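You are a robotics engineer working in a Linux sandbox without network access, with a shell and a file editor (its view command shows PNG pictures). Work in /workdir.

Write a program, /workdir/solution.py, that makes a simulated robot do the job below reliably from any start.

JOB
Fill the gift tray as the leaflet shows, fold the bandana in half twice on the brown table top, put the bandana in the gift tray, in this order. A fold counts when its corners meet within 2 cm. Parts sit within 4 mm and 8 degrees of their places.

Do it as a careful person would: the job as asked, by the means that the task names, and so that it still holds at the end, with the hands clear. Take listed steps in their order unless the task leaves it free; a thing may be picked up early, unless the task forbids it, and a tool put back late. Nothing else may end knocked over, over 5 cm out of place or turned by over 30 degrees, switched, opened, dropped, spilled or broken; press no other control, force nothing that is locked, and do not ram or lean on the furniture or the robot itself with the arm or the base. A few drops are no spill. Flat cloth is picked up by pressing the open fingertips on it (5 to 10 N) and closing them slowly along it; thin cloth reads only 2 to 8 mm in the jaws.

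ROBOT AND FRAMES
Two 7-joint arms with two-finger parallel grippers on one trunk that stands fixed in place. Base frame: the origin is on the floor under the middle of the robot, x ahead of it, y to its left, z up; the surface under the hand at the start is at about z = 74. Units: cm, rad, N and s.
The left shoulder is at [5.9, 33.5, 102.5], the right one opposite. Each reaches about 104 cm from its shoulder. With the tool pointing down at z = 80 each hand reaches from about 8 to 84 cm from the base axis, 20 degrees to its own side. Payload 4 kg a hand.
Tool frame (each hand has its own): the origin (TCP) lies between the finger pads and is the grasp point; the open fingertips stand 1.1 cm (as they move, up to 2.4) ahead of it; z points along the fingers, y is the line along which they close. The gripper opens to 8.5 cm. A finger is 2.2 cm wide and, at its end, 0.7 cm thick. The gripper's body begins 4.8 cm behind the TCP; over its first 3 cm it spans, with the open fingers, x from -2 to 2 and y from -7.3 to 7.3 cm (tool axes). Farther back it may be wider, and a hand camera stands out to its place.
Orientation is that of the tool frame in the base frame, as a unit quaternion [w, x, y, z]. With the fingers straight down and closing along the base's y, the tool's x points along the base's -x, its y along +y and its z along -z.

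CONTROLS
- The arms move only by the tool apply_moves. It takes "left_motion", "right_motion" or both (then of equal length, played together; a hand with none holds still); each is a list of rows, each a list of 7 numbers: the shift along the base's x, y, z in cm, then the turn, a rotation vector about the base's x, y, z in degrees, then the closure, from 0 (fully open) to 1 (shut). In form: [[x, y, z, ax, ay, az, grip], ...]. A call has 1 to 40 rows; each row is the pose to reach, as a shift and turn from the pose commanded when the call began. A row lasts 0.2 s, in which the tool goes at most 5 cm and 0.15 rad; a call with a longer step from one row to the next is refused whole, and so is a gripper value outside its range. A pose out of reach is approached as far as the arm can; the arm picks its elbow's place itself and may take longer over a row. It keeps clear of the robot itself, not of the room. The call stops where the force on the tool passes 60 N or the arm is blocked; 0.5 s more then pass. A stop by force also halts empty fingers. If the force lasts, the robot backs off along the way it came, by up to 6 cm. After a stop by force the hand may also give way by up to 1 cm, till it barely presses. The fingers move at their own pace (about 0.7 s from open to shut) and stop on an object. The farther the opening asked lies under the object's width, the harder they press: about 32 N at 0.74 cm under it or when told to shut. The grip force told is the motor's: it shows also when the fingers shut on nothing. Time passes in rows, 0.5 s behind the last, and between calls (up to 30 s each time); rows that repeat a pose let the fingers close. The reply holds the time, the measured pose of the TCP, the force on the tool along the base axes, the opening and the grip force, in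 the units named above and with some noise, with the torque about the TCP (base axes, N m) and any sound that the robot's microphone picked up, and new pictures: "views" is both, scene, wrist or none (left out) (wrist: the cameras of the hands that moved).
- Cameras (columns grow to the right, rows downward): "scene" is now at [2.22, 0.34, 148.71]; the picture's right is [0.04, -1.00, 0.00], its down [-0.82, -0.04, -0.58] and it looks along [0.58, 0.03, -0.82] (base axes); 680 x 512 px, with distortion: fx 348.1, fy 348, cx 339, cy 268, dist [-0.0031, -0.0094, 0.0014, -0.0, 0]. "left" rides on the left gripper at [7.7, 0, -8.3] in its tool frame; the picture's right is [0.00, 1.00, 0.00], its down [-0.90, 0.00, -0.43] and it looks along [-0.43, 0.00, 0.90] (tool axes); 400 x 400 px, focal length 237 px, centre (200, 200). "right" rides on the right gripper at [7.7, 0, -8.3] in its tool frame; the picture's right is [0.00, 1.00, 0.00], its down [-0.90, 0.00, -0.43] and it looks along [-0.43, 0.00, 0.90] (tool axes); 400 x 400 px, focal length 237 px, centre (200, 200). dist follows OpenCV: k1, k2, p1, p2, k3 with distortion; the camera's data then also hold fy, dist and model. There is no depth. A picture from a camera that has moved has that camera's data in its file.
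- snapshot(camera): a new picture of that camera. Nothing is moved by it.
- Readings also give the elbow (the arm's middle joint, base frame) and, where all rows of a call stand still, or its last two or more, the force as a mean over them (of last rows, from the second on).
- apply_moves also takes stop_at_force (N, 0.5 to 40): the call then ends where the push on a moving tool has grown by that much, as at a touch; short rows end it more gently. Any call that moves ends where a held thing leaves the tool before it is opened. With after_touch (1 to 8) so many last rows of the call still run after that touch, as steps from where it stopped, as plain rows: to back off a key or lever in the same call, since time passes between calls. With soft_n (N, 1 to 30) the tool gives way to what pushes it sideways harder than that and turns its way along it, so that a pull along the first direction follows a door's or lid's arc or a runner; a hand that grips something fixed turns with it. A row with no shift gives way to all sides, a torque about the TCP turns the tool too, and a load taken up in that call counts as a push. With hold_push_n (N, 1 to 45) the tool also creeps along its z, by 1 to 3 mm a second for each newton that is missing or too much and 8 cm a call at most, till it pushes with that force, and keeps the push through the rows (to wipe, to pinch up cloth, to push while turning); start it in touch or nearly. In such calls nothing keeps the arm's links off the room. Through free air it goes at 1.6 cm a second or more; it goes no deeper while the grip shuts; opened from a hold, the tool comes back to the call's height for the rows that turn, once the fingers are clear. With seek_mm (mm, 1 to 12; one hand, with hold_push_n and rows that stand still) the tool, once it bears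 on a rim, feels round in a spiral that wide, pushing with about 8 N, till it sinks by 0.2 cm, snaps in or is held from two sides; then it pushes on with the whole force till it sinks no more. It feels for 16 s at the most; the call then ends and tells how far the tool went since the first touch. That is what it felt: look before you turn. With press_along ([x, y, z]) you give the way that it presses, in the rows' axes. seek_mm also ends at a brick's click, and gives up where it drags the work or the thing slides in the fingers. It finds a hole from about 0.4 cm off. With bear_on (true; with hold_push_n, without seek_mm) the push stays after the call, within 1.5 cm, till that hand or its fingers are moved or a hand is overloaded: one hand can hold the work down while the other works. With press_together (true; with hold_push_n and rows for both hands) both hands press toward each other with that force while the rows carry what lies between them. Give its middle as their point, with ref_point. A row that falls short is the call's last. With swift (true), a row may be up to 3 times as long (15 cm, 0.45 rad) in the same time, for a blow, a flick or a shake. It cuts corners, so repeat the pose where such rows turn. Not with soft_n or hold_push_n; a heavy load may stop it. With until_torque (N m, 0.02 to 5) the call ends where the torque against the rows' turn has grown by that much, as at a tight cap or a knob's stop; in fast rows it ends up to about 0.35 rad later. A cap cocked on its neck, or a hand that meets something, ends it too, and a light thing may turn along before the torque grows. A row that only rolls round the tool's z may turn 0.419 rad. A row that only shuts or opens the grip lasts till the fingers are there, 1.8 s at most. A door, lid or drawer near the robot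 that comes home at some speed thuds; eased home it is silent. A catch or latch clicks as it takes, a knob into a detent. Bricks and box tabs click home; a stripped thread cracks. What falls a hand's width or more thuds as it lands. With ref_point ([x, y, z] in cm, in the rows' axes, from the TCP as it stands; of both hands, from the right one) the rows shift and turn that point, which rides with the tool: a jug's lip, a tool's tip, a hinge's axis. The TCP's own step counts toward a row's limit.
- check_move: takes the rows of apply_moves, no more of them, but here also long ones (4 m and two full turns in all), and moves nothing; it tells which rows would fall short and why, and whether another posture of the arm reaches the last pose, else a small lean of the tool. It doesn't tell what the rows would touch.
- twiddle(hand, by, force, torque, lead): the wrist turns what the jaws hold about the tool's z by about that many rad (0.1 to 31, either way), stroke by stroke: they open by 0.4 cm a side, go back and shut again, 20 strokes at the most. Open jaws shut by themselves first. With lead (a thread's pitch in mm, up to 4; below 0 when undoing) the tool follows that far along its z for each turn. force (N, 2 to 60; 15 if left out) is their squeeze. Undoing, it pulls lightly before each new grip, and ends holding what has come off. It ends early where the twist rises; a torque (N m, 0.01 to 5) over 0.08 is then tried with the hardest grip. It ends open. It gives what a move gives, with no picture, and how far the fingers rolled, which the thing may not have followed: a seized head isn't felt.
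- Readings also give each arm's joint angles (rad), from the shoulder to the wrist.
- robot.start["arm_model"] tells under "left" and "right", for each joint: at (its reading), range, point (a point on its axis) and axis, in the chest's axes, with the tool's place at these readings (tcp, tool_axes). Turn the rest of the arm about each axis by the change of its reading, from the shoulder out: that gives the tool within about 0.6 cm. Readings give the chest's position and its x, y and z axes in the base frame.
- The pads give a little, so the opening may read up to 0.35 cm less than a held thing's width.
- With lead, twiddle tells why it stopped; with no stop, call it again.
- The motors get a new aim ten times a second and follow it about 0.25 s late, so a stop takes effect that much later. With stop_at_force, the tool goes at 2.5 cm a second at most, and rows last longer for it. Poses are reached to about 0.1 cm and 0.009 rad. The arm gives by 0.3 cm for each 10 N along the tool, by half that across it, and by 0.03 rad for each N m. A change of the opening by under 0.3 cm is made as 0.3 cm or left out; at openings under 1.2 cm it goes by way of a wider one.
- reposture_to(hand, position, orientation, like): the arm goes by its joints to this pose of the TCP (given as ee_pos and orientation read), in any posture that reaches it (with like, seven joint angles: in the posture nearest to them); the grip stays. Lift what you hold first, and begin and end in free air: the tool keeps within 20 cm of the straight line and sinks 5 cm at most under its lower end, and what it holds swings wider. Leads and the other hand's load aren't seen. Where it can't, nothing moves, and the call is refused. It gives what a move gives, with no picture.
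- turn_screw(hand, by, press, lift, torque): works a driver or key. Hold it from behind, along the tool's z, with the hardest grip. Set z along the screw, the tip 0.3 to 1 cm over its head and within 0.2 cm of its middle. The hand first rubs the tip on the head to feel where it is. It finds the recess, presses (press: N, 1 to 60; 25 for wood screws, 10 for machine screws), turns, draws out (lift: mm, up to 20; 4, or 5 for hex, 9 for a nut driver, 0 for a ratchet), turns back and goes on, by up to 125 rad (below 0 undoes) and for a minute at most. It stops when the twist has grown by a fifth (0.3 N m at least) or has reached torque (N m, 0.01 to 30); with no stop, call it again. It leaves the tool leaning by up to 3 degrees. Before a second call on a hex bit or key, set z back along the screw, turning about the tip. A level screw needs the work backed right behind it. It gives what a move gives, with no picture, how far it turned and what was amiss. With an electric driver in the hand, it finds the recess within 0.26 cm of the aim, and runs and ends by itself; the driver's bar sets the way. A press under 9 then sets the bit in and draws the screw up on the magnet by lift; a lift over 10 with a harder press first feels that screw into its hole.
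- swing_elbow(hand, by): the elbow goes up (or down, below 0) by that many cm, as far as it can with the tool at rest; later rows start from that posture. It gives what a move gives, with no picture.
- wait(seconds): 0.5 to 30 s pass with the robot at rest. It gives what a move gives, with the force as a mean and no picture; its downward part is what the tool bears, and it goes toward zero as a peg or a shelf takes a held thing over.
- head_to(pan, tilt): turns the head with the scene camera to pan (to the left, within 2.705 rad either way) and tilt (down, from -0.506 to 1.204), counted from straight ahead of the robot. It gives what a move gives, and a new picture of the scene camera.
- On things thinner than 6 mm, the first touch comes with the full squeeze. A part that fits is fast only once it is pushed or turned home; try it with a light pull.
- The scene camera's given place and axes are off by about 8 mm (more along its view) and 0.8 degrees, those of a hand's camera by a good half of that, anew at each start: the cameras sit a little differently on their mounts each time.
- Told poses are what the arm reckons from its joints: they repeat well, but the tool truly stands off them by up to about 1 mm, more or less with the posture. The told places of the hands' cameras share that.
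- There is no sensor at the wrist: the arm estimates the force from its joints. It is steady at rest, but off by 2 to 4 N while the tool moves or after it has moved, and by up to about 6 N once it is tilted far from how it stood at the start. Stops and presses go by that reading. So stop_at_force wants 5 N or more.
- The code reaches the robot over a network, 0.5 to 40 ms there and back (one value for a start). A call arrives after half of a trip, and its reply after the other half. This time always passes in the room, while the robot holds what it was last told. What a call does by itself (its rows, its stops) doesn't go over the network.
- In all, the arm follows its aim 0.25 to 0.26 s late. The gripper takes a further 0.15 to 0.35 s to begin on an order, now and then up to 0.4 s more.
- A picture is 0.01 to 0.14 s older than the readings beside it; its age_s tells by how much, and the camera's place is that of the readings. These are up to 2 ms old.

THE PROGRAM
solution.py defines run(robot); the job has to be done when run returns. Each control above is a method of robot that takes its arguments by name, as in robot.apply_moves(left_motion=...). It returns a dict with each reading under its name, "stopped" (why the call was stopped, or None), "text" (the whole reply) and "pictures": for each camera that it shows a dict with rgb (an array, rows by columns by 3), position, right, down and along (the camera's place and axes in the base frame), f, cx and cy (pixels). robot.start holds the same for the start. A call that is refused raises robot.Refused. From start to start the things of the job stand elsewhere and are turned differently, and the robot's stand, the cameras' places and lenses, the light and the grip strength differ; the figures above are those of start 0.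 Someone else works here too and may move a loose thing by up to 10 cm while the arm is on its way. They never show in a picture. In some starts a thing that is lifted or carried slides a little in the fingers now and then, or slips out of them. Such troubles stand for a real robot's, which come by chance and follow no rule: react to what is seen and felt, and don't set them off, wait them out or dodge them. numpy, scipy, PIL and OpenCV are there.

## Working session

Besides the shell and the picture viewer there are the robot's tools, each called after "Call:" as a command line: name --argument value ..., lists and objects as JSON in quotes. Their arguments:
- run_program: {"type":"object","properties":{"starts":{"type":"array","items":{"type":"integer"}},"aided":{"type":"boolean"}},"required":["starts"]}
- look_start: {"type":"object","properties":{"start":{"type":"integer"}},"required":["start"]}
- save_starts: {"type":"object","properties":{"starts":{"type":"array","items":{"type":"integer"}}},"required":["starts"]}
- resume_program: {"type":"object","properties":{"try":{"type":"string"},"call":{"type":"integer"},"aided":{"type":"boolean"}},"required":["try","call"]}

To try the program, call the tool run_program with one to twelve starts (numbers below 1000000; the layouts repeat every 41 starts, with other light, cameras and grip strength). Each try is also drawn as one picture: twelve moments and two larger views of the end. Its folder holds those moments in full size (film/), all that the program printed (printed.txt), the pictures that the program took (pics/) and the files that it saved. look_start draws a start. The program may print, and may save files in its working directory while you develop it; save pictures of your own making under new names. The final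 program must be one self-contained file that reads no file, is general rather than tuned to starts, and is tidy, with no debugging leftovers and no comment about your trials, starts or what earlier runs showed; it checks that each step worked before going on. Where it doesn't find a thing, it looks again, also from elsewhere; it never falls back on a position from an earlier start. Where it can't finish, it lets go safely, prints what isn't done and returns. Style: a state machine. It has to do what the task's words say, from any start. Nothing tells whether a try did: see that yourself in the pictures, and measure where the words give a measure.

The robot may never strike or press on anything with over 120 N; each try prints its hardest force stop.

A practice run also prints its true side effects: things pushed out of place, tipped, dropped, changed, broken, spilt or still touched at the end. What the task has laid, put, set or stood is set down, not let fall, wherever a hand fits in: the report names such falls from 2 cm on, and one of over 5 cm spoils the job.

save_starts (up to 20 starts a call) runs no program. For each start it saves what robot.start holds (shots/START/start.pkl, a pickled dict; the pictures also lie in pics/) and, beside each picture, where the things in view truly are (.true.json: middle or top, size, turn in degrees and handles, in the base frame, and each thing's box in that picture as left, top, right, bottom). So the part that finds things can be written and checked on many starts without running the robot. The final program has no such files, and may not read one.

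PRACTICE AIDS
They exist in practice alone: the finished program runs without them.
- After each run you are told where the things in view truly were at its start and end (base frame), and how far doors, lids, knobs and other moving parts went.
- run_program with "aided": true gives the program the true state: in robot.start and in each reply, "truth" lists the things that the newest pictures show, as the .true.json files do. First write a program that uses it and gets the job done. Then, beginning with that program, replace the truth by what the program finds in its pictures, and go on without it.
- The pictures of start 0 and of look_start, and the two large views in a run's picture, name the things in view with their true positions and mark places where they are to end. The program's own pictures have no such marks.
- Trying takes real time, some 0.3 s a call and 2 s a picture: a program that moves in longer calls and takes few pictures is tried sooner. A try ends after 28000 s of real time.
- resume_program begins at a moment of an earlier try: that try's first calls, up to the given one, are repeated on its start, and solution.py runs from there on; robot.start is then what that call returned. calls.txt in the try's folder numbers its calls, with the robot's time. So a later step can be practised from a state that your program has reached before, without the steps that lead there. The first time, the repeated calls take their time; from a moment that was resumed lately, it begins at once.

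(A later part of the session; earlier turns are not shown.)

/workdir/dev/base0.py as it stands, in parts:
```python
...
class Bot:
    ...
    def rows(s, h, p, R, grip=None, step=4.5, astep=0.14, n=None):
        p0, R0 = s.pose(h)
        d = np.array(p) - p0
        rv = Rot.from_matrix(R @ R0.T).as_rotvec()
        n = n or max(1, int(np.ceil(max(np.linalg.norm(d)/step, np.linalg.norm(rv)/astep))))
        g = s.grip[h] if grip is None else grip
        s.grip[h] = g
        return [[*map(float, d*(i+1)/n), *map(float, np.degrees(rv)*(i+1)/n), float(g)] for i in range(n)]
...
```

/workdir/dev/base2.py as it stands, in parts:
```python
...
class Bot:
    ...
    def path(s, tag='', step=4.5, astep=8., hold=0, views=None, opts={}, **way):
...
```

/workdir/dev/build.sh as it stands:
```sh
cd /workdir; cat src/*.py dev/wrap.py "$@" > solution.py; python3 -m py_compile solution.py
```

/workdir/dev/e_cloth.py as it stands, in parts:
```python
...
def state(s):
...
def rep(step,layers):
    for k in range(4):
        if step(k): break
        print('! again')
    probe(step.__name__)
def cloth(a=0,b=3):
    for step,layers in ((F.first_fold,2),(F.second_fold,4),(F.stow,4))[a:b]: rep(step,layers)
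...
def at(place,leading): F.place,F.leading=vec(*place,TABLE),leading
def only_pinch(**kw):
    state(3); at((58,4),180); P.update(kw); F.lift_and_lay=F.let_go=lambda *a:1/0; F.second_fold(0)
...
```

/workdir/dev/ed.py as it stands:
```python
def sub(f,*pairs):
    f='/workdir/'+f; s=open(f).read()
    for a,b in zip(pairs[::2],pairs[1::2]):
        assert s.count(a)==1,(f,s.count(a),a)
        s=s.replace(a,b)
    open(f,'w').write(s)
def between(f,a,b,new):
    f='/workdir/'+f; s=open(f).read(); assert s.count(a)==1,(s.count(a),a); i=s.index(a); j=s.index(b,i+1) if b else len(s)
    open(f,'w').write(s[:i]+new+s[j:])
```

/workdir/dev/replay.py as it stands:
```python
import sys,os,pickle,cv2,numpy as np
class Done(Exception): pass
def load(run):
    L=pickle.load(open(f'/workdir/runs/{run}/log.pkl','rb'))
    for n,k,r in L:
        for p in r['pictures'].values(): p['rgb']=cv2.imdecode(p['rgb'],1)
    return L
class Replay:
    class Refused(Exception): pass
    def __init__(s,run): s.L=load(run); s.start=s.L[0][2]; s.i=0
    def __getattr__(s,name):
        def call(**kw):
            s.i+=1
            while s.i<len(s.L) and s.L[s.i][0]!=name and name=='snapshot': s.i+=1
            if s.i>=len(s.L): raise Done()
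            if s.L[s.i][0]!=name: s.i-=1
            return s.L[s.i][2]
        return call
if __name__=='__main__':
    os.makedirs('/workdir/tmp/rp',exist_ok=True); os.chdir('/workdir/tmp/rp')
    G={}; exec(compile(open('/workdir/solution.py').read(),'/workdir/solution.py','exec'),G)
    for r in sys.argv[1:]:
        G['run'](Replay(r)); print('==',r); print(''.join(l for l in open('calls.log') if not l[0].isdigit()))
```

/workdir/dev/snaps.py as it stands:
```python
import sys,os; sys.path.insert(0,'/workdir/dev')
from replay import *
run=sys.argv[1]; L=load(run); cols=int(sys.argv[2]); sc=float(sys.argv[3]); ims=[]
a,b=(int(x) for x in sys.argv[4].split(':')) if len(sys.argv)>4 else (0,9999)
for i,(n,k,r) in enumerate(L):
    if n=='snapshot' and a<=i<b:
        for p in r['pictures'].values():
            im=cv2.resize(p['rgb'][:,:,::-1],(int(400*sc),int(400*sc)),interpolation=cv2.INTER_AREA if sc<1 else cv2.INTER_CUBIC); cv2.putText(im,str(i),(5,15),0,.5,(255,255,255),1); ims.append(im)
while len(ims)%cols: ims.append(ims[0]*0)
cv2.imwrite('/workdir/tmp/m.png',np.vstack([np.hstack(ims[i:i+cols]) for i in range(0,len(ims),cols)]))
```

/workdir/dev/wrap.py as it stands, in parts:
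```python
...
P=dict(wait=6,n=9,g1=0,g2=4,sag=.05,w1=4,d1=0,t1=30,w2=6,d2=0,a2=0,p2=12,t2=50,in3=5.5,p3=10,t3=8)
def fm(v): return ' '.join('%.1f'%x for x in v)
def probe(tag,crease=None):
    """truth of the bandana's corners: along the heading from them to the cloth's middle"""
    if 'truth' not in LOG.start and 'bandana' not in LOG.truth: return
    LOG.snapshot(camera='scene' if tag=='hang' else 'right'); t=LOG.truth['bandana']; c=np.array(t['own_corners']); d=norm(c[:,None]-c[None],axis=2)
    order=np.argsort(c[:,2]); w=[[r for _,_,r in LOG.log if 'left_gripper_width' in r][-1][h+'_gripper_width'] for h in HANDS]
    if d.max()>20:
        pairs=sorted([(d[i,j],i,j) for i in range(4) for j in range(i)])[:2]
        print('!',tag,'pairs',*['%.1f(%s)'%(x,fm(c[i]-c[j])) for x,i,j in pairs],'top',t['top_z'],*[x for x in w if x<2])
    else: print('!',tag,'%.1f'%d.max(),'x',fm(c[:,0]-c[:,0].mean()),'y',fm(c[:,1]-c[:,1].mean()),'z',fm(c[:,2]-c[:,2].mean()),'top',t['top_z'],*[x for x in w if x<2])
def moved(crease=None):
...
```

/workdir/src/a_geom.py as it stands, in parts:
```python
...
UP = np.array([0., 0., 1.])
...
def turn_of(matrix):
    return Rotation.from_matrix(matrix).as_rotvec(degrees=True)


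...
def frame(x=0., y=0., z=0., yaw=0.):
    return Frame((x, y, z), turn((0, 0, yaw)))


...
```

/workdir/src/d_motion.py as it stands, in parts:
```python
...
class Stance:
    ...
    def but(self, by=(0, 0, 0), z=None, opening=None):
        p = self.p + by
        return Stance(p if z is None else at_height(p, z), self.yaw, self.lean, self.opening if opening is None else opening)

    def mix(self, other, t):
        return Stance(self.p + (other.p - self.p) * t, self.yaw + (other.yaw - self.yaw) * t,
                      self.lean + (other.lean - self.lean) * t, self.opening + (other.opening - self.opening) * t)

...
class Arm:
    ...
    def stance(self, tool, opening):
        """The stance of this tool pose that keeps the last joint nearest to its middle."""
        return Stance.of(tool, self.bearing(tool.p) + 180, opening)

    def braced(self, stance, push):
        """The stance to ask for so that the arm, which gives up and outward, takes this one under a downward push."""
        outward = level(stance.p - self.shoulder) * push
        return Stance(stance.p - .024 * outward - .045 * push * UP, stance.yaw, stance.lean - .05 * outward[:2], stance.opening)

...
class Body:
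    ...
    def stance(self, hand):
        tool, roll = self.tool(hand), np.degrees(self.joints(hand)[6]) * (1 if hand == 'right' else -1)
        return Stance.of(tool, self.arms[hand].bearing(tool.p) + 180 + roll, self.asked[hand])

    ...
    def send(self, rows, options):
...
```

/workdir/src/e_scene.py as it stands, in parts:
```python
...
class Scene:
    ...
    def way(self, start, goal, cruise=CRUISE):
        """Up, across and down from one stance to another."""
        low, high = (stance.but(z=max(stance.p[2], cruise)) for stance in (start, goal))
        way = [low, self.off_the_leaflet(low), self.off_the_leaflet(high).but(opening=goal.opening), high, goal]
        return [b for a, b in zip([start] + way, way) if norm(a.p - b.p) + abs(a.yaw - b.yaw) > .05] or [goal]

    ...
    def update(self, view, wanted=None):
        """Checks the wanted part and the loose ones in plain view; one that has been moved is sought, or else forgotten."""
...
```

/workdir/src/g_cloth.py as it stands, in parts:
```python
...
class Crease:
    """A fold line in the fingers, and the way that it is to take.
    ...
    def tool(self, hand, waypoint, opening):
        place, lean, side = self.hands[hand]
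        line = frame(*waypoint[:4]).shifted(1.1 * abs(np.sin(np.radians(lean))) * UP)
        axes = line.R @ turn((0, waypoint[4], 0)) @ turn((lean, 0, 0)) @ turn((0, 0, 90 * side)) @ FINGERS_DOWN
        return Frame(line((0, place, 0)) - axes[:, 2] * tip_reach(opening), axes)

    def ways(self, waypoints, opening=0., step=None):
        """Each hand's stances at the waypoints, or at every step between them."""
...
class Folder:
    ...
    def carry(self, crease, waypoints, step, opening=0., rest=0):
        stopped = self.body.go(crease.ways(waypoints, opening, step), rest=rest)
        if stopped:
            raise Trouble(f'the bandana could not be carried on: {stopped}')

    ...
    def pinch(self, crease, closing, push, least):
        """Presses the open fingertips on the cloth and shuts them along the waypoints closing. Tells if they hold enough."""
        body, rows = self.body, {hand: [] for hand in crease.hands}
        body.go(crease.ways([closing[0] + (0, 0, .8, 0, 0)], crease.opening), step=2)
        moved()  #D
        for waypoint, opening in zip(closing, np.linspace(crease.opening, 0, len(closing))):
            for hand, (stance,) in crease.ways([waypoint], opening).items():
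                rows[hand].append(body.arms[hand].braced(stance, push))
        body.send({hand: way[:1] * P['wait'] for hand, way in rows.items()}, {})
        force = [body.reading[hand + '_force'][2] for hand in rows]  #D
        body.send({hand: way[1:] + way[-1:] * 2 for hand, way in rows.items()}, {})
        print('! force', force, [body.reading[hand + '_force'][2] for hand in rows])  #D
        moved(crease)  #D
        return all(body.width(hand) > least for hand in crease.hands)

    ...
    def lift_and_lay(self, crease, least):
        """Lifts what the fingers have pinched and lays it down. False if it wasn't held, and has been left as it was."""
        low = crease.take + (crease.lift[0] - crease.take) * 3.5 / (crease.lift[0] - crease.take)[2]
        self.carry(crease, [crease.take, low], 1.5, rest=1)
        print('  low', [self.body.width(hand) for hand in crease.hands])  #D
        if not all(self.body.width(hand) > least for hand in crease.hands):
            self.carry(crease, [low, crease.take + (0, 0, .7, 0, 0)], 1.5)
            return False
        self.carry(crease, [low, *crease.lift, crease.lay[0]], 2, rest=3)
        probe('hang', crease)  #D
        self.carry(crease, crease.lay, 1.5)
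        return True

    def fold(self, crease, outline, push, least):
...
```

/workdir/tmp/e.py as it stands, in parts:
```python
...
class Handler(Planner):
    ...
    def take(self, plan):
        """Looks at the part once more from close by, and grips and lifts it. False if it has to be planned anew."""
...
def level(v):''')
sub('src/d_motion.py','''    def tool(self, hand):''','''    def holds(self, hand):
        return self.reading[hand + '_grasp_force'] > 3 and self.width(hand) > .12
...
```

Call:
resume_program --try "046_start3" --call 221 --aided true

```text
start 3: the program ran to its end; ended at 452 s after 9 calls; force stops 0; side effects: bandana is still touched; picture: runs/052_start3/film.png
truly, at the start (base frame, cm): gift tray middle [53.8, -55.0, 75.5], turned 113.0 degrees; divider bar middle [66.0, -17.8, 75.8], turned -89.0 degrees; velvet insert middle [73.2, -14.7, 77.3], turned 86.0 degrees; yellow miniature middle [43.3, -34.6, 76.5], turned -137.0 degrees; green miniature middle [50.1, -20.1, 76.5], turned -103.0 degrees; blue miniature middle [50.8, -27.3, 76.5], turned -113.0 degrees; pink miniature middle [54.1, -16.8, 76.5], turned 137.0 degrees; hand cream pot middle [56.7, -23.3, 75.6], turned 67.0 degrees; gold scarf ring middle [56.0, -31.5, 74.7], turned -102.0 degrees; silver scarf ring middle [60.9, -17.7, 74.7], turned 17.0 degrees; bandana middle [53.4, 17.0, 74.2], its own corners [[33.7, 28.6, 74.2], [41.2, -2.3, 74.1], [73.1, 4.5, 74.3], [65.8, 36.7, 74.1]], 94% lying open; brown table top top [70.5, -13.0, 74.0], turned -90.0 degrees; gift tray top [57.3, -53.5, 74.4], turned 113.0 degrees
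truly, at the end (base frame, cm): gift tray middle [53.5, -55.5, 75.5], turned 113.0 degrees; divider bar middle [47.3, -58.1, 76.2], turned -67.0 degrees; velvet insert middle [43.5, -59.6, 77.7], turned 113.0 degrees; yellow miniature middle [46.6, -67.2, 79.1], turned 113.0 degrees; green miniature middle [45.4, -64.3, 79.1], turned 112.0 degrees; blue miniature middle [44.3, -61.5, 79.1], turned 113.0 degrees; pink miniature middle [43.1, -58.5, 79.1], turned 113.0 degrees; bandana middle [57.6, 3.7, 74.4], its own corners [[64.8, 18.2, 74.1], [65.0, -10.3, 74.1], [65.0, -10.8, 74.5], [65.2, 17.6, 74.3]], 41% lying open; brown table top top [70.5, -13.0, 74.0], turned -90.0 degrees
ZeroDivisionError: division by zero
! job only_pinch(p2=35,n=20)
! force [19.1] [38.8]
! pinch at -17.2 16.0 16.6 -16.8 in 2.8 1.9 2.0 3.0 tilt 0.92 w 0.36
```

Call:
resume_program --try "046_start3" --call 221 --aided true

```text
start 3: the program ran to its end; ended at 413 s after 9 calls; force stops 0; side effects: bandana is still touched; picture: runs/053_start3/film.png
truly, at the start (base frame, cm): gift tray middle [53.8, -55.0, 75.5], turned 113.0 degrees; divider bar middle [66.0, -17.8, 75.8], turned -89.0 degrees; velvet insert middle [73.2, -14.7, 77.3], turned 86.0 degrees; yellow miniature middle [43.3, -34.6, 76.5], turned -137.0 degrees; green miniature middle [50.1, -20.1, 76.5], turned -103.0 degrees; blue miniature middle [50.8, -27.3, 76.5], turned -113.0 degrees; pink miniature middle [54.1, -16.8, 76.5], turned 137.0 degrees; hand cream pot middle [56.7, -23.3, 75.6], turned 67.0 degrees; gold scarf ring middle [56.0, -31.5, 74.7], turned -102.0 degrees; silver scarf ring middle [60.9, -17.7, 74.7], turned 17.0 degrees; bandana middle [53.4, 17.0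, 74.2], its own corners [[33.7, 28.6, 74.2], [41.2, -2.3, 74.1], [73.1, 4.5, 74.3], [65.8, 36.7, 74.1]], 94% lying open; brown table top top [70.5, -13.0, 74.0], turned -90.0 degrees; gift tray top [57.3, -53.5, 74.4], turned 113.0 degrees
truly, at the end (base frame, cm): gift tray middle [53.5, -55.5, 75.5], turned 113.0 degrees; divider bar middle [47.3, -58.1, 76.2], turned -67.0 degrees; velvet insert middle [43.5, -59.6, 77.7], turned 113.0 degrees; yellow miniature middle [46.6, -67.2, 79.1], turned 113.0 degrees; green miniature middle [45.4, -64.3, 79.1], turned 112.0 degrees; blue miniature middle [44.3, -61.5, 79.1], turned 113.0 degrees; pink miniature middle [43.1, -58.5, 79.1], turned 113.0 degrees; bandana middle [58.2, 4.2, 74.5], its own corners [[65.3, 19.7, 74.1], [65.8, -10.8, 74.2], [65.9, -10.2, 74.5], [66.2, 17.9, 74.2]], 43% lying open; brown table top top [70.5, -13.0, 74.0], turned -90.0 degrees
ZeroDivisionError: division by zero
! job only_pinch(p2=12,n=20)
! force [8.2] [10.6]
! pinch at -17.2 15.9 16.5 -16.9 in 1.3 1.4 2.6 2.7 tilt 0.00 w 0.36
```

Call:
resume_program --try "046_start3" --call 221 --aided true

```text
start 3: the program ran to its end; ended at 404 s after 9 calls; force stops 0; side effects: bandana is still touched; picture: runs/054_start3/film.png
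truly, at the start (base frame, cm): gift tray middle [53.8, -55.0, 75.5], turned 113.0 degrees; divider bar middle [66.0, -17.8, 75.8], turned -89.0 degrees; velvet insert middle [73.2, -14.7, 77.3], turned 86.0 degrees; yellow miniature middle [43.3, -34.6, 76.5], turned -137.0 degrees; green miniature middle [50.1, -20.1, 76.5], turned -103.0 degrees; blue miniature middle [50.8, -27.3, 76.5], turned -113.0 degrees; pink miniature middle [54.1, -16.8, 76.5], turned 137.0 degrees; hand cream pot middle [56.7, -23.3, 75.6], turned 67.0 degrees; gold scarf ring middle [56.0, -31.5, 74.7], turned -102.0 degrees; silver scarf ring middle [60.9, -17.7, 74.7], turned 17.0 degrees; bandana middle [53.4, 17.0, 74.2], its own corners [[33.7, 28.6, 74.2], [41.2, -2.3, 74.1], [73.1, 4.5, 74.3], [65.8, 36.7, 74.1]], 94% lying open; brown table top top [70.5, -13.0, 74.0], turned -90.0 degrees; gift tray top [57.3, -53.5, 74.4], turned 113.0 degrees
truly, at the end (base frame, cm): gift tray middle [53.5, -55.5, 75.5], turned 113.0 degrees; divider bar middle [47.3, -58.1, 76.2], turned -67.0 degrees; velvet insert middle [43.5, -59.6, 77.7], turned 113.0 degrees; yellow miniature middle [46.6, -67.2, 79.1], turned 113.0 degrees; green miniature middle [45.4, -64.3, 79.1], turned 112.0 degrees; blue miniature middle [44.3, -61.5, 79.1], turned 113.0 degrees; pink miniature middle [43.1, -58.5, 79.1], turned 113.0 degrees; bandana middle [58.1, 4.2, 74.4], its own corners [[65.2, 19.6, 74.1], [66.0, -10.5, 74.2], [66.4, -10.2, 74.5], [65.7, 18.8, 74.3]], 44% lying open; brown table top top [70.5, -13.0, 74.0], turned -90.0 degrees
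ZeroDivisionError: division by zero
! job only_pinch(p2=20,n=2)
! force [11.8] [22.3]
! pinch at -17.2 15.9 16.5 -16.8 in 1.4 1.7 2.6 1.8 tilt 0.24 w 1.72
```

```bash
cd /workdir; python3 - <<'E'
import sys; sys.path.insert(0,'dev')
from ed import *
between('src/g_cloth.py',"        body.send({hand: way[:1] * P['wait']","        moved(crease)  #D","""        body.send({hand: [way[0].but(by=.03 * push * UP)] + way[:1] * 3 + way[1:] + way[-1:] for hand, way in rows.items()}, {})
        print('! force', [body.reading[hand + '_force'][2] for hand in rows])  #D
""")
sub('src/d_motion.py',".045 * push",".075 * push")
E
sh dev/build.sh dev/e_cloth.py; cat > tmp/queue.txt <<'E'
only_pinch(p2=35)
only_pinch(p2=25)
only_pinch(p2=35,n=5,w2=5)
only_pinch(p2=30,n=5,w2=8)
E
```

```text
(no output)
```

Call:
resume_program --try "046_start3" --call 221 --aided true

```text
start 3: the program ran to its end; ended at 406 s after 8 calls; force stops 0; side effects: bandana is still touched; picture: runs/055_start3/film.png
truly, at the start (base frame, cm): gift tray middle [53.8, -55.0, 75.5], turned 113.0 degrees; divider bar middle [66.0, -17.8, 75.8], turned -89.0 degrees; velvet insert middle [73.2, -14.7, 77.3], turned 86.0 degrees; yellow miniature middle [43.3, -34.6, 76.5], turned -137.0 degrees; green miniature middle [50.1, -20.1, 76.5], turned -103.0 degrees; blue miniature middle [50.8, -27.3, 76.5], turned -113.0 degrees; pink miniature middle [54.1, -16.8, 76.5], turned 137.0 degrees; hand cream pot middle [56.7, -23.3, 75.6], turned 67.0 degrees; gold scarf ring middle [56.0, -31.5, 74.7], turned -102.0 degrees; silver scarf ring middle [60.9, -17.7, 74.7], turned 17.0 degrees; bandana middle [53.4, 17.0, 74.2], its own corners [[33.7, 28.6, 74.2], [41.2, -2.3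, 74.1], [73.1, 4.5, 74.3], [65.8, 36.7, 74.1]], 94% lying open; brown table top top [70.5, -13.0, 74.0], turned -90.0 degrees; gift tray top [57.3, -53.5, 74.4], turned 113.0 degrees
truly, at the end (base frame, cm): gift tray middle [53.5, -55.5, 75.5], turned 113.0 degrees; divider bar middle [47.3, -58.1, 76.2], turned -67.0 degrees; velvet insert middle [43.5, -59.6, 77.7], turned 113.0 degrees; yellow miniature middle [46.6, -67.2, 79.1], turned 113.0 degrees; green miniature middle [45.4, -64.3, 79.1], turned 112.0 degrees; blue miniature middle [44.3, -61.5, 79.1], turned 113.0 degrees; pink miniature middle [43.1, -58.5, 79.1], turned 113.0 degrees; bandana middle [58.7, 3.9, 74.4], its own corners [[66.9, 17.5, 74.1], [66.7, -9.5, 74.2], [66.7, -9.9, 74.5], [67.3, 17.0, 74.3]], 42% lying open; brown table top top [70.5, -13.0, 74.0], turned -90.0 degrees
ZeroDivisionError: division by zero
! job only_pinch(p2=35)
! force [34.3]
! pinch at -17.2 16.0 16.6 -16.8 in 3.5 2.7 2.9 3.6 tilt -0.11 w 0.31
```

Call:
resume_program --try "046_start3" --call 221 --aided true

```text
start 3: the program ran to its end; ended at 410 s after 8 calls; force stops 0; side effects: bandana is still touched; picture: runs/056_start3/film.png
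truly, at the start (base frame, cm): gift tray middle [53.8, -55.0, 75.5], turned 113.0 degrees; divider bar middle [66.0, -17.8, 75.8], turned -89.0 degrees; velvet insert middle [73.2, -14.7, 77.3], turned 86.0 degrees; yellow miniature middle [43.3, -34.6, 76.5], turned -137.0 degrees; green miniature middle [50.1, -20.1, 76.5], turned -103.0 degrees; blue miniature middle [50.8, -27.3, 76.5], turned -113.0 degrees; pink miniature middle [54.1, -16.8, 76.5], turned 137.0 degrees; hand cream pot middle [56.7, -23.3, 75.6], turned 67.0 degrees; gold scarf ring middle [56.0, -31.5, 74.7], turned -102.0 degrees; silver scarf ring middle [60.9, -17.7, 74.7], turned 17.0 degrees; bandana middle [53.4, 17.0, 74.2], its own corners [[33.7, 28.6, 74.2], [41.2, -2.3, 74.1], [73.1, 4.5, 74.3], [65.8, 36.7, 74.1]], 94% lying open; brown table top top [70.5, -13.0, 74.0], turned -90.0 degrees; gift tray top [57.3, -53.5, 74.4], turned 113.0 degrees
truly, at the end (base frame, cm): gift tray middle [53.5, -55.5, 75.5], turned 113.0 degrees; divider bar middle [47.3, -58.1, 76.2], turned -67.0 degrees; velvet insert middle [43.5, -59.6, 77.7], turned 113.0 degrees; yellow miniature middle [46.6, -67.2, 79.1], turned 113.0 degrees; green miniature middle [45.4, -64.3, 79.1], turned 112.0 degrees; blue miniature middle [44.3, -61.5, 79.1], turned 113.0 degrees; pink miniature middle [43.1, -58.5, 79.1], turned 113.0 degrees; bandana middle [58.7, 4.1, 74.4], its own corners [[66.7, 18.0, 74.1], [66.9, -9.5, 74.2], [66.9, -9.7, 74.5], [67.2, 17.5, 74.3]], 43% lying open; brown table top top [70.5, -13.0, 74.0], turned -90.0 degrees
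ZeroDivisionError: division by zero
! job only_pinch(p2=25)
! force [22.3]
! pinch at -17.2 15.9 16.5 -16.8 in 3.0 2.7 3.1 3.1 tilt -0.23 w 0.44
```

Call:
resume_program --try "046_start3" --call 221 --aided true

```text
start 3: the program ran to its end; ended at 404 s after 8 calls; force stops 0; side effects: bandana is still touched; picture: runs/057_start3/film.png
truly, at the start (base frame, cm): gift tray middle [53.8, -55.0, 75.5], turned 113.0 degrees; divider bar middle [66.0, -17.8, 75.8], turned -89.0 degrees; velvet insert middle [73.2, -14.7, 77.3], turned 86.0 degrees; yellow miniature middle [43.3, -34.6, 76.5], turned -137.0 degrees; green miniature middle [50.1, -20.1, 76.5], turned -103.0 degrees; blue miniature middle [50.8, -27.3, 76.5], turned -113.0 degrees; pink miniature middle [54.1, -16.8, 76.5], turned 137.0 degrees; hand cream pot middle [56.7, -23.3, 75.6], turned 67.0 degrees; gold scarf ring middle [56.0, -31.5, 74.7], turned -102.0 degrees; silver scarf ring middle [60.9, -17.7, 74.7], turned 17.0 degrees; bandana middle [53.4, 17.0, 74.2], its own corners [[33.7, 28.6, 74.2], [41.2, -2.3, 74.1], [73.1, 4.5, 74.3], [65.8, 36.7, 74.1]], 94% lying open; brown table top top [70.5, -13.0, 74.0], turned -90.0 degrees; gift tray top [57.3, -53.5, 74.4], turned 113.0 degrees
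truly, at the end (base frame, cm): gift tray middle [53.5, -55.5, 75.5], turned 113.0 degrees; divider bar middle [47.3, -58.1, 76.2], turned -67.0 degrees; velvet insert middle [43.5, -59.6, 77.7], turned 113.0 degrees; yellow miniature middle [46.6, -67.2, 79.1], turned 113.0 degrees; green miniature middle [45.4, -64.3, 79.1], turned 112.0 degrees; blue miniature middle [44.3, -61.5, 79.1], turned 113.0 degrees; pink miniature middle [43.1, -58.5, 79.1], turned 113.0 degrees; bandana middle [58.4, 4.2, 74.3], its own corners [[65.7, 19.9, 74.1], [66.3, -10.4, 74.2], [66.3, -10.9, 74.5], [66.5, 18.8, 74.2]], 44% lying open; brown table top top [70.5, -13.0, 74.0], turned -90.0 degrees
ZeroDivisionError: division by zero
! job only_pinch(p2=35,n=5,w2=5)
! force [35.0]
! pinch at -17.3 15.9 16.5 -16.9 in 1.1 1.8 1.9 1.8 tilt 0.00 w 0.99
```

Call:
resume_program --try "046_start3" --call 221 --aided true

```text
start 3: the program ran to its end; ended at 408 s after 8 calls; force stops 0; side effects: bandana is still touched; picture: runs/058_start3/film.png
truly, at the start (base frame, cm): gift tray middle [53.8, -55.0, 75.5], turned 113.0 degrees; divider bar middle [66.0, -17.8, 75.8], turned -89.0 degrees; velvet insert middle [73.2, -14.7, 77.3], turned 86.0 degrees; yellow miniature middle [43.3, -34.6, 76.5], turned -137.0 degrees; green miniature middle [50.1, -20.1, 76.5], turned -103.0 degrees; blue miniature middle [50.8, -27.3, 76.5], turned -113.0 degrees; pink miniature middle [54.1, -16.8, 76.5], turned 137.0 degrees; hand cream pot middle [56.7, -23.3, 75.6], turned 67.0 degrees; gold scarf ring middle [56.0, -31.5, 74.7], turned -102.0 degrees; silver scarf ring middle [60.9, -17.7, 74.7], turned 17.0 degrees; bandana middle [53.4, 17.0, 74.2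], its own corners [[33.7, 28.6, 74.2], [41.2, -2.3, 74.1], [73.1, 4.5, 74.3], [65.8, 36.7, 74.1]], 94% lying open; brown table top top [70.5, -13.0, 74.0], turned -90.0 degrees; gift tray top [57.3, -53.5, 74.4], turned 113.0 degrees
truly, at the end (base frame, cm): gift tray middle [53.5, -55.5, 75.5], turned 113.0 degrees; divider bar middle [47.3, -58.1, 76.2], turned -67.0 degrees; velvet insert middle [43.5, -59.6, 77.7], turned 113.0 degrees; yellow miniature middle [46.6, -67.2, 79.1], turned 113.0 degrees; green miniature middle [45.4, -64.3, 79.1], turned 112.0 degrees; blue miniature middle [44.3, -61.5, 79.1], turned 113.0 degrees; pink miniature middle [43.1, -58.5, 79.1], turned 113.0 degrees; bandana middle [58.3, 4.0, 74.7], its own corners [[66.8, 16.3, 74.1], [65.9, -8.6, 74.2], [65.9, -9.0, 74.5], [67.2, 15.8, 74.3]], 38% lying open; brown table top top [70.5, -13.0, 74.0], turned -90.0 degrees
ZeroDivisionError: division by zero
! job only_pinch(p2=30,n=5,w2=8)
! force [29.2]
! pinch at -17.2 15.9 16.5 -16.9 in 4.7 3.6 3.8 4.8 tilt 0.00 w 0.47
```

```bash
cd /workdir; python3 - <<'E'
import sys; sys.path.insert(0,'dev')
from ed import *
between('src/g_cloth.py',"        body.send({hand: [way[0].but(by=.03","        moved(crease)  #D","""        ease = crease.ways([closing[-1] + (0, 0, .3, 0, 0)])
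        body.send({hand: [way[0].but(by=.03 * push * UP)] + way[:1] * 3 + way[1:] + way[-1:] * 2 + ease[hand] * 2 for hand, way in rows.items()}, {})
""")
sub('dev/wrap.py',"w2=6,","w2=6.5,","p2=12","p2=30","""    else: print('!',tag,'%.1f'%d.max(),'x',fm(c[:,0]-c[:,0].mean()),'y',fm(c[:,1]-c[:,1].mean()),'z',fm(c[:,2]-c[:,2].mean()),'top',t['top_z'],*[x for x in w if x<2])""",
"""    else: q=(c-c.mean(0))@frame(yaw=crease+180).R; print('!',tag,'%.1f'%d.max(),'al',fm(q[:,0]),'sd',fm(q[:,1]),*(['z',fm(q[:,2])] if np.ptp(q[:,2])>.6 else []),'top',t['top_z'],*[x for x in w if x<2])""","def probe(tag,crease=None)","def probe(tag,crease=0)")
sub('src/g_cloth.py',"probe('hang', crease)","probe('hang', crease.lay[0][3])","""        self.carry(crease, crease.lay, 1.5)
""","""        self.carry(crease, crease.lay, 1.5)
        probe('laid', crease.lay[-1][3])  #D
""")
sub('dev/e_cloth.py',"probe(step.__name__)","probe(step.__name__,F.leading)")
E
cat >> dev/e_cloth.py <<'E'
def f2(b=2,**kw): state(3); at((58,4),180); P.update(kw); cloth(1,b)
E
sh dev/build.sh dev/e_cloth.py; cat > tmp/queue.txt <<'E'
f2()
f2(g2=.1)
E
```

```text
(no output)
```

Call:
resume_program --try "046_start3" --call 221 --aided true

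```text
start 3: the program ran to its end; ended at 420 s after 16 calls; force stops 0; side effects: none; picture: runs/059_start3/film.png
truly, at the start (base frame, cm): gift tray middle [53.8, -55.0, 75.5], turned 113.0 degrees; divider bar middle [66.0, -17.8, 75.8], turned -89.0 degrees; velvet insert middle [73.2, -14.7, 77.3], turned 86.0 degrees; yellow miniature middle [43.3, -34.6, 76.5], turned -137.0 degrees; green miniature middle [50.1, -20.1, 76.5], turned -103.0 degrees; blue miniature middle [50.8, -27.3, 76.5], turned -113.0 degrees; pink miniature middle [54.1, -16.8, 76.5], turned 137.0 degrees; hand cream pot middle [56.7, -23.3, 75.6], turned 67.0 degrees; gold scarf ring middle [56.0, -31.5, 74.7], turned -102.0 degrees; silver scarf ring middle [60.9, -17.7, 74.7], turned 17.0 degrees; bandana middle [53.4, 17.0, 74.2], its own corners [[33.7, 28.6, 74.2], [41.2, -2.3, 74.1], [73.1, 4.5, 74.3], [65.8, 36.7, 74.1]], 94% lying open; brown table top top [70.5, -13.0, 74.0], turned -90.0 degrees; gift tray top [57.3, -53.5, 74.4], turned 113.0 degrees
truly, at the end (base frame, cm): gift tray middle [53.5, -55.5, 75.5], turned 113.0 degrees; divider bar middle [47.3, -58.1, 76.2], turned -67.0 degrees; velvet insert middle [43.5, -59.6, 77.7], turned 113.0 degrees; pink miniature middle [43.1, -58.5, 79.1], turned 113.0 degrees; hand cream pot middle [41.6, -55.2, 78.2], turned 121.0 degrees; gold scarf ring middle [40.3, -51.9, 78.9], turned -102.0 degrees; silver scarf ring middle [40.3, -52.0, 80.4], turned 15.0 degrees; bandana middle [58.0, 4.4, 75.1], its own corners [[70.1, 5.1, 74.1], [65.9, 8.7, 74.6], [67.0, 7.2, 74.1], [69.6, 3.9, 74.2]], 27% lying open; brown table top top [70.5, -13.0, 74.0], turned -90.0 degrees; gift tray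 top [57.0, -54.0, 74.4], turned 113.0 degrees
ok
! job f2()
! pinch at -17.3 15.9 16.5 -16.9 in 2.3 3.4 3.5 2.7 tilt 0.23 w 0.36
! hang 3.7 al -0.0 -0.6 -0.1 0.6 sd -1.3 1.8 0.9 -1.5 z -0.7 -0.2 -0.1 0.8 top 93.1 0.36
! laid 6.0 al 0.5 0.2 -0.0 -0.7 sd -2.2 3.3 1.5 -2.7 z -0.2 0.4 -0.2 -0.1 top 77.5 0.36
! second_fold 6.1 al 0.6 0.2 -0.1 -0.6 sd -2.2 3.3 1.5 -2.7 top 76.5
```

Call:
resume_program --try "046_start3" --call 221 --aided true

```text
start 3: the program ran to its end; ended at 423 s after 16 calls; force stops 0; side effects: none; picture: runs/060_start3/film.png
truly, at the start (base frame, cm): gift tray middle [53.8, -55.0, 75.5], turned 113.0 degrees; divider bar middle [66.0, -17.8, 75.8], turned -89.0 degrees; velvet insert middle [73.2, -14.7, 77.3], turned 86.0 degrees; yellow miniature middle [43.3, -34.6, 76.5], turned -137.0 degrees; green miniature middle [50.1, -20.1, 76.5], turned -103.0 degrees; blue miniature middle [50.8, -27.3, 76.5], turned -113.0 degrees; pink miniature middle [54.1, -16.8, 76.5], turned 137.0 degrees; hand cream pot middle [56.7, -23.3, 75.6], turned 67.0 degrees; gold scarf ring middle [56.0, -31.5, 74.7], turned -102.0 degrees; silver scarf ring middle [60.9, -17.7, 74.7], turned 17.0 degrees; bandana middle [53.4, 17.0, 74.2], its own corners [[33.7, 28.6, 74.2], [41.2, -2.3, 74.1], [73.1, 4.5, 74.3], [65.8, 36.7, 74.1]], 94% lying open; brown table top top [70.5, -13.0, 74.0], turned -90.0 degrees; gift tray top [57.3, -53.5, 74.4], turned 113.0 degrees
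truly, at the end (base frame, cm): gift tray middle [53.5, -55.5, 75.5], turned 113.0 degrees; divider bar middle [47.3, -58.1, 76.2], turned -67.0 degrees; velvet insert middle [43.5, -59.6, 77.7], turned 113.0 degrees; pink miniature middle [43.1, -58.5, 79.1], turned 113.0 degrees; hand cream pot middle [41.6, -55.2, 78.2], turned 121.0 degrees; gold scarf ring middle [40.3, -51.9, 78.9], turned -102.0 degrees; silver scarf ring middle [40.3, -52.0, 80.4], turned 15.0 degrees; bandana middle [58.6, 3.9, 74.9], its own corners [[70.5, 5.1, 74.1], [68.4, 6.4, 74.1], [69.1, 3.2, 74.1], [69.8, 4.1, 74.4]], 26% lying open; brown table top top [70.5, -13.0, 74.0], turned -90.0 degrees; gift tray top [57.0, -54.0, 74.4], turned 113.0 degrees
ok
! job f2(g2=.1)
! pinch at -17.3 15.9 16.5 -16.9 in 2.2 2.2 2.5 2.9 tilt 0.23 w 0.36
! hang 3.3 al -0.7 0.5 -0.0 0.2 sd -1.2 1.8 0.3 -0.9 z -0.6 -0.4 0.2 0.8 top 93.0 0.36
! laid 3.3 al 1.0 0.5 -1.3 -0.2 sd -0.5 1.9 -0.8 -0.6 top 77.4 0.36
! second_fold 3.3 al 1.0 0.5 -1.3 -0.2 sd -0.5 1.9 -0.8 -0.7 top 77.1
```

```bash
cd /workdir; python3 dev/snaps.py 059_start3 4 1 7:30; cp tmp/m.png tmp/m1.png; python3 dev/snaps.py 060_start3 4 1 7:30; python3 -c "
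import cv2,numpy as np
cv2.imwrite('tmp/m.png',np.vstack([cv2.imread('tmp/m1.png'),cv2.imread('tmp/m.png')]))"
```

```text
(no output)
```

View /workdir/tmp/m.png

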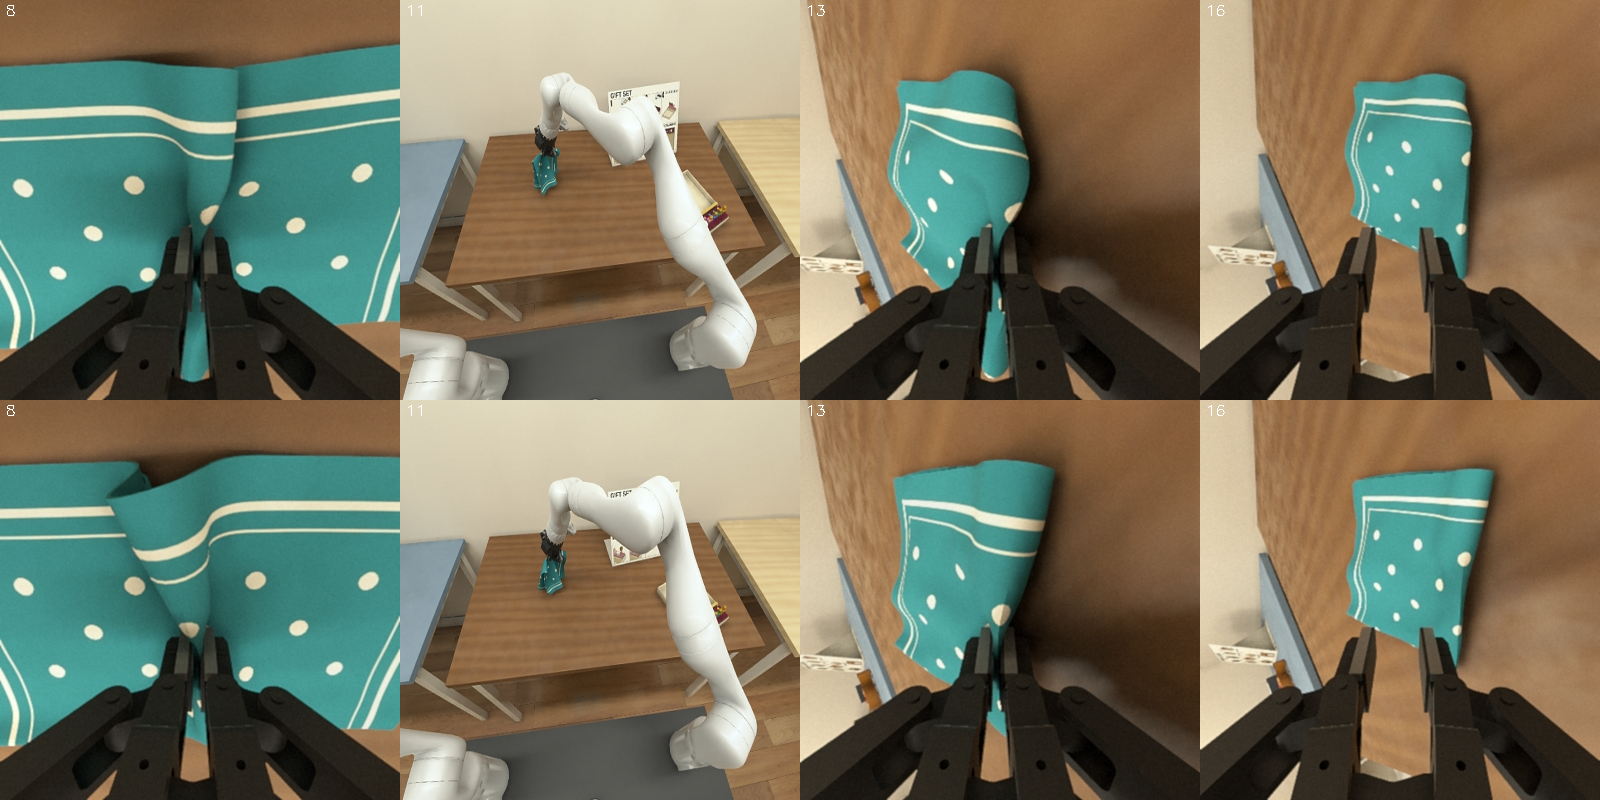

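```bash
cd /workdir; cat >> dev/e_cloth.py <<'E'
def close_test():
    state(3); out=[]
    for far,hd in (('left',270),('left',225),('left',180),('right',90),('right',135)):
        for gap,l0,l1 in ((11.3,15,15),(11.3,10,10),(11.3,5,5),(9,15,15),(9,10,10)):
            cr=Crease(body,{'left':(-gap/2,l0,1),'right':(gap/2,-l1,-1)},6,(55,2,84,hd,0),[],[]); W=cr.ways([cr.take],6)
            m={}
            for h,(s,) in W.items():
                t=body.tool(h); mid=body.stance(h).mix(s.but(by=12*level(s.p-cr.take[:3])),.5); rows=[mid,s.but(by=12*level(s.p-cr.take[:3])),s]
                m[h+'_motion']=[[*(x.p-t.p).tolist(),*turn_of(x.tool.R@t.R.T).tolist(),.3] for x in rows]
            r=RB.r.check_move(**m); print(hd,gap,l0,l1,{k:v for k,v in r.items() if k!='pictures'})
E
sh dev/build.sh dev/e_cloth.py; echo 'close_test()' > tmp/queue.txt
```

```text
(no output)
```

Call:
resume_program --try "046_start3" --call 221 --aided true

```text
start 3: the program ran to its end; ended at 395 s after 25 calls; force stops 0; side effects: none; picture: runs/061_start3/film.png
truly, at the start (base frame, cm): gift tray middle [53.8, -55.0, 75.5], turned 113.0 degrees; divider bar middle [66.0, -17.8, 75.8], turned -89.0 degrees; velvet insert middle [73.2, -14.7, 77.3], turned 86.0 degrees; yellow miniature middle [43.3, -34.6, 76.5], turned -137.0 degrees; green miniature middle [50.1, -20.1, 76.5], turned -103.0 degrees; blue miniature middle [50.8, -27.3, 76.5], turned -113.0 degrees; pink miniature middle [54.1, -16.8, 76.5], turned 137.0 degrees; hand cream pot middle [56.7, -23.3, 75.6], turned 67.0 degrees; gold scarf ring middle [56.0, -31.5, 74.7], turned -102.0 degrees; silver scarf ring middle [60.9, -17.7, 74.7], turned 17.0 degrees; bandana middle [53.4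, 17.0, 74.2], its own corners [[33.7, 28.6, 74.2], [41.2, -2.3, 74.1], [73.1, 4.5, 74.3], [65.8, 36.7, 74.1]], 94% lying open; brown table top top [70.5, -13.0, 74.0], turned -90.0 degrees; gift tray top [57.3, -53.5, 74.4], turned 113.0 degrees
truly, at the end (base frame, cm): bandana middle [58.2, 4.2, 74.3], its own corners [[65.6, 21.0, 74.1], [65.8, -12.2, 74.2], [65.9, -12.8, 74.5], [66.2, 20.6, 74.3]], 49% lying open; brown table top top [70.5, -13.0, 74.0], turned -90.0 degrees
ok
! job close_test()
```

```bash
cd /workdir; cut -c1-330 runs/061_start3/calls.log
```

```text
! job close_test()
270 11.3 15 15 {'stopped': None, 'text': 'right hand would fall short: row 2, 3 (row 2: joint 4 at its end (1 is at the shoulder); short by 5.6 cm and 0.367 rad; another posture of the arm reaches the last pose)', 'right hand would fall short': 'row 2, 3 (row 2: joint 4 at its end (1 is at the shoulder); short by 5.6 cm and 0.36
270 11.3 10 10 {'stopped': None, 'text': 'left hand would fall short: row 3 (row 3: the arm would meet the other arm; short by 0.4 cm and 0.0 rad; another posture of the arm reaches the last pose)\nright hand would fall short: row 2, 3 (row 2: joint 4 at its end (1 is at the shoulder); short by 4.5 cm and 0.279 rad; another post
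270 11.3 5 5 {'stopped': None, 'text': 'left hand would fall short: row 3 (row 3: the arm would meet the other arm; short by 4.6 cm and 0.0 rad; another posture of the arm reaches the last pose)\nright hand would fall short: row 2, 3 (row 2: joint 4 at its end (1 is at the shoulder); short by 3.3 cm and 0.192 rad; another postur
270 9 15 15 {'stopped': None, 'text': 'right hand would fall short: row 2, 3 (row 2: joint 4 at its end (1 is at the shoulder); short by 5.0 cm and 0.332 rad; another posture of the arm reaches the last pose)', 'right hand would fall short': 'row 2, 3 (row 2: joint 4 at its end (1 is at the shoulder); short by 5.0 cm and 0.332 r
270 9 10 10 {'stopped': None, 'text': 'left hand would fall short: row 3 (row 3: the arm would meet the other arm; short by 3.1 cm and 0.0 rad; another posture of the arm reaches the last pose)\nright hand would fall short: row 2, 3 (row 2: joint 4 at its end (1 is at the shoulder); short by 3.9 cm and 0.244 rad; another posture
225 11.3 15 15 {'stopped': None, 'text': 'left hand would fall short: row 3 (row 3: joint 1, 7 at its end (1 is at the shoulder); short by 9.1 cm and 0.0 rad; another posture of the arm reaches the last pose)', 'left hand would fall short': 'row 3 (row 3: joint 1, 7 at its end (1 is at the shoulder); short by 9.1 cm and 0.0 rad;
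225 11.3 10 10 {'stopped': None, 'text': 'left hand would fall short: row 3 (row 3: joint 1, 7 at its end (1 is at the shoulder); short by 11.1 cm and 0.017 rad; another posture of the arm reaches the last pose)', 'left hand would fall short': 'row 3 (row 3: joint 1, 7 at its end (1 is at the shoulder); short by 11.1 cm and 0.01
225 11.3 5 5 {'stopped': None, 'text': 'left hand would fall short: row 2, 3 (row 2: joint 1, 7 at its end (1 is at the shoulder); short by 1.2 cm and 0.035 rad; another posture of the arm reaches the last pose)', 'left hand would fall short': 'row 2, 3 (row 2: joint 1, 7 at its end (1 is at the shoulder); short by 1.2 cm and 0.
225 9 15 15 {'stopped': None, 'text': 'left hand would fall short: row 3 (row 3: joint 1, 7 at its end (1 is at the shoulder); short by 10.1 cm and 0.0 rad; another posture of the arm reaches the last pose)', 'left hand would fall short': 'row 3 (row 3: joint 1, 7 at its end (1 is at the shoulder); short by 10.1 cm and 0.0 rad; 
225 9 10 10 {'stopped': None, 'text': 'left hand would fall short: row 2, 3 (row 2: joint 1, 7 at its end (1 is at the shoulder); short by 0.5 cm and 0.017 rad; another posture of the arm reaches the last pose)', 'left hand would fall short': 'row 2, 3 (row 2: joint 1, 7 at its end (1 is at the shoulder); short by 0.5 cm and 0.0
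180 11.3 15 15 {'stopped': None, 'text': 'every row is in reach', 'every row is in reach': '', 'truth': [{'name': 'bandana', 'centre': [58.2, 4.2, 74.3], 'corners': [[49.9, 20.5, 75.3], [49.5, -12.0, 74.3], [65.9, -12.8, 74.5], [66.2, 20.6, 74.3]], 'top_z': 75.9, 'own_corners': [[65.6, 21.0, 74.1], [65.8, -12.2, 74.2], [65.9, -1
180 11.3 10 10 {'stopped': None, 'text': 'every row is in reach', 'every row is in reach': '', 'truth': [{'name': 'bandana', 'centre': [58.2, 4.2, 74.3], 'corners': [[49.9, 20.5, 75.3], [49.5, -12.0, 74.3], [65.9, -12.8, 74.5], [66.2, 20.6, 74.3]], 'top_z': 75.9, 'own_corners': [[65.6, 21.0, 74.1], [65.8, -12.2, 74.2], [65.9, -1
180 11.3 5 5 {'stopped': None, 'text': 'every row is in reach', 'every row is in reach': '', 'truth': [{'name': 'bandana', 'centre': [58.2, 4.2, 74.3], 'corners': [[49.9, 20.5, 75.3], [49.5, -12.0, 74.3], [65.9, -12.8, 74.5], [66.2, 20.6, 74.3]], 'top_z': 75.9, 'own_corners': [[65.6, 21.0, 74.1], [65.8, -12.2, 74.2], [65.9, -12.
180 9 15 15 {'stopped': None, 'text': 'every row is in reach', 'every row is in reach': '', 'truth': [{'name': 'bandana', 'centre': [58.2, 4.2, 74.3], 'corners': [[49.9, 20.5, 75.3], [49.5, -12.0, 74.3], [65.9, -12.8, 74.5], [66.2, 20.6, 74.3]], 'top_z': 75.9, 'own_corners': [[65.6, 21.0, 74.1], [65.8, -12.2, 74.2], [65.9, -12.8
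180 9 10 10 {'stopped': None, 'text': 'every row is in reach', 'every row is in reach': '', 'truth': [{'name': 'bandana', 'centre': [58.2, 4.2, 74.3], 'corners': [[49.9, 20.5, 75.3], [49.5, -12.0, 74.3], [65.9, -12.8, 74.5], [66.2, 20.6, 74.3]], 'top_z': 75.9, 'own_corners': [[65.6, 21.0, 74.1], [65.8, -12.2, 74.2], [65.9, -12.8
90 11.3 15 15 {'stopped': None, 'text': "left hand would fall short: row 2, 3 (row 2: joint 1 at its end (1 is at the shoulder); short by 16.1 cm and 0.209 rad; another posture of the arm reaches the last pose)\nright hand would fall short: row 2, 3 (row 2: the arm would meet the robot's body; short by 0.8 cm and 0.454 rad; anot
90 11.3 10 10 {'stopped': None, 'text': "left hand would fall short: row 2, 3 (row 2: joint 1 at its end (1 is at the shoulder); short by 14.5 cm and 0.192 rad; another posture of the arm reaches the last pose)\nright hand would fall short: row 2 (row 2: the arm would meet the robot's body; short by 0.5 cm and 0.279 rad; another
90 11.3 5 5 {'stopped': None, 'text': 'left hand would fall short: row 2, 3 (row 2: joint 1 at its end (1 is at the shoulder); short by 12.9 cm and 0.175 rad; another posture of the arm reaches the last pose)', 'left hand would fall short': 'row 2, 3 (row 2: joint 1 at its end (1 is at the shoulder); short by 12.9 cm and 0.175 r
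90 9 15 15 {'stopped': None, 'text': "left hand would fall short: row 2, 3 (row 2: joint 1 at its end (1 is at the shoulder); short by 15.4 cm and 0.192 rad; another posture of the arm reaches the last pose)\nright hand would fall short: row 2, 3 (row 2: the arm would meet the robot's body; short by 0.6 cm and 0.384 rad; another
90 9 10 10 {'stopped': None, 'text': 'left hand would fall short: row 2, 3 (row 2: joint 1 at its end (1 is at the shoulder); short by 13.7 cm and 0.192 rad; another posture of the arm reaches the last pose)', 'left hand would fall short': 'row 2, 3 (row 2: joint 1 at its end (1 is at the shoulder); short by 13.7 cm and 0.192 ra
135 11.3 15 15 {'stopped': None, 'text': 'every row is in reach', 'every row is in reach': '', 'truth': [{'name': 'bandana', 'centre': [58.2, 4.2, 74.3], 'corners': [[49.9, 20.5, 75.3], [49.5, -12.0, 74.3], [65.9, -12.8, 74.5], [66.2, 20.6, 74.3]], 'top_z': 75.9, 'own_corners': [[65.6, 21.0, 74.1], [65.8, -12.2, 74.2], [65.9, -1
135 11.3 10 10 {'stopped': None, 'text': 'every row is in reach', 'every row is in reach': '', 'truth': [{'name': 'bandana', 'centre': [58.2, 4.2, 74.3], 'corners': [[49.9, 20.5, 75.3], [49.5, -12.0, 74.3], [65.9, -12.8, 74.5], [66.2, 20.6, 74.3]], 'top_z': 75.9, 'own_corners': [[65.6, 21.0, 74.1], [65.8, -12.2, 74.2], [65.9, -1
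135 11.3 5 5 {'stopped': None, 'text': 'every row is in reach', 'every row is in reach': '', 'truth': [{'name': 'bandana', 'centre': [58.2, 4.2, 74.3], 'corners': [[49.9, 20.5, 75.3], [49.5, -12.0, 74.3], [65.9, -12.8, 74.5], [66.2, 20.6, 74.3]], 'top_z': 75.9, 'own_corners': [[65.6, 21.0, 74.1], [65.8, -12.2, 74.2], [65.9, -12.
135 9 15 15 {'stopped': None, 'text': 'every row is in reach', 'every row is in reach': '', 'truth': [{'name': 'bandana', 'centre': [58.2, 4.2, 74.3], 'corners': [[49.9, 20.5, 75.3], [49.5, -12.0, 74.3], [65.9, -12.8, 74.5], [66.2, 20.6, 74.3]], 'top_z': 75.9, 'own_corners': [[65.6, 21.0, 74.1], [65.8, -12.2, 74.2], [65.9, -12.8
135 9 10 10 {'stopped': None, 'text': 'every row is in reach', 'every row is in reach': '', 'truth': [{'name': 'bandana', 'centre': [58.2, 4.2, 74.3], 'corners': [[49.9, 20.5, 75.3], [49.5, -12.0, 74.3], [65.9, -12.8, 74.5], [66.2, 20.6, 74.3]], 'top_z': 75.9, 'own_corners': [[65.6, 21.0, 74.1], [65.8, -12.2, 74.2], [65.9, -12.8
```

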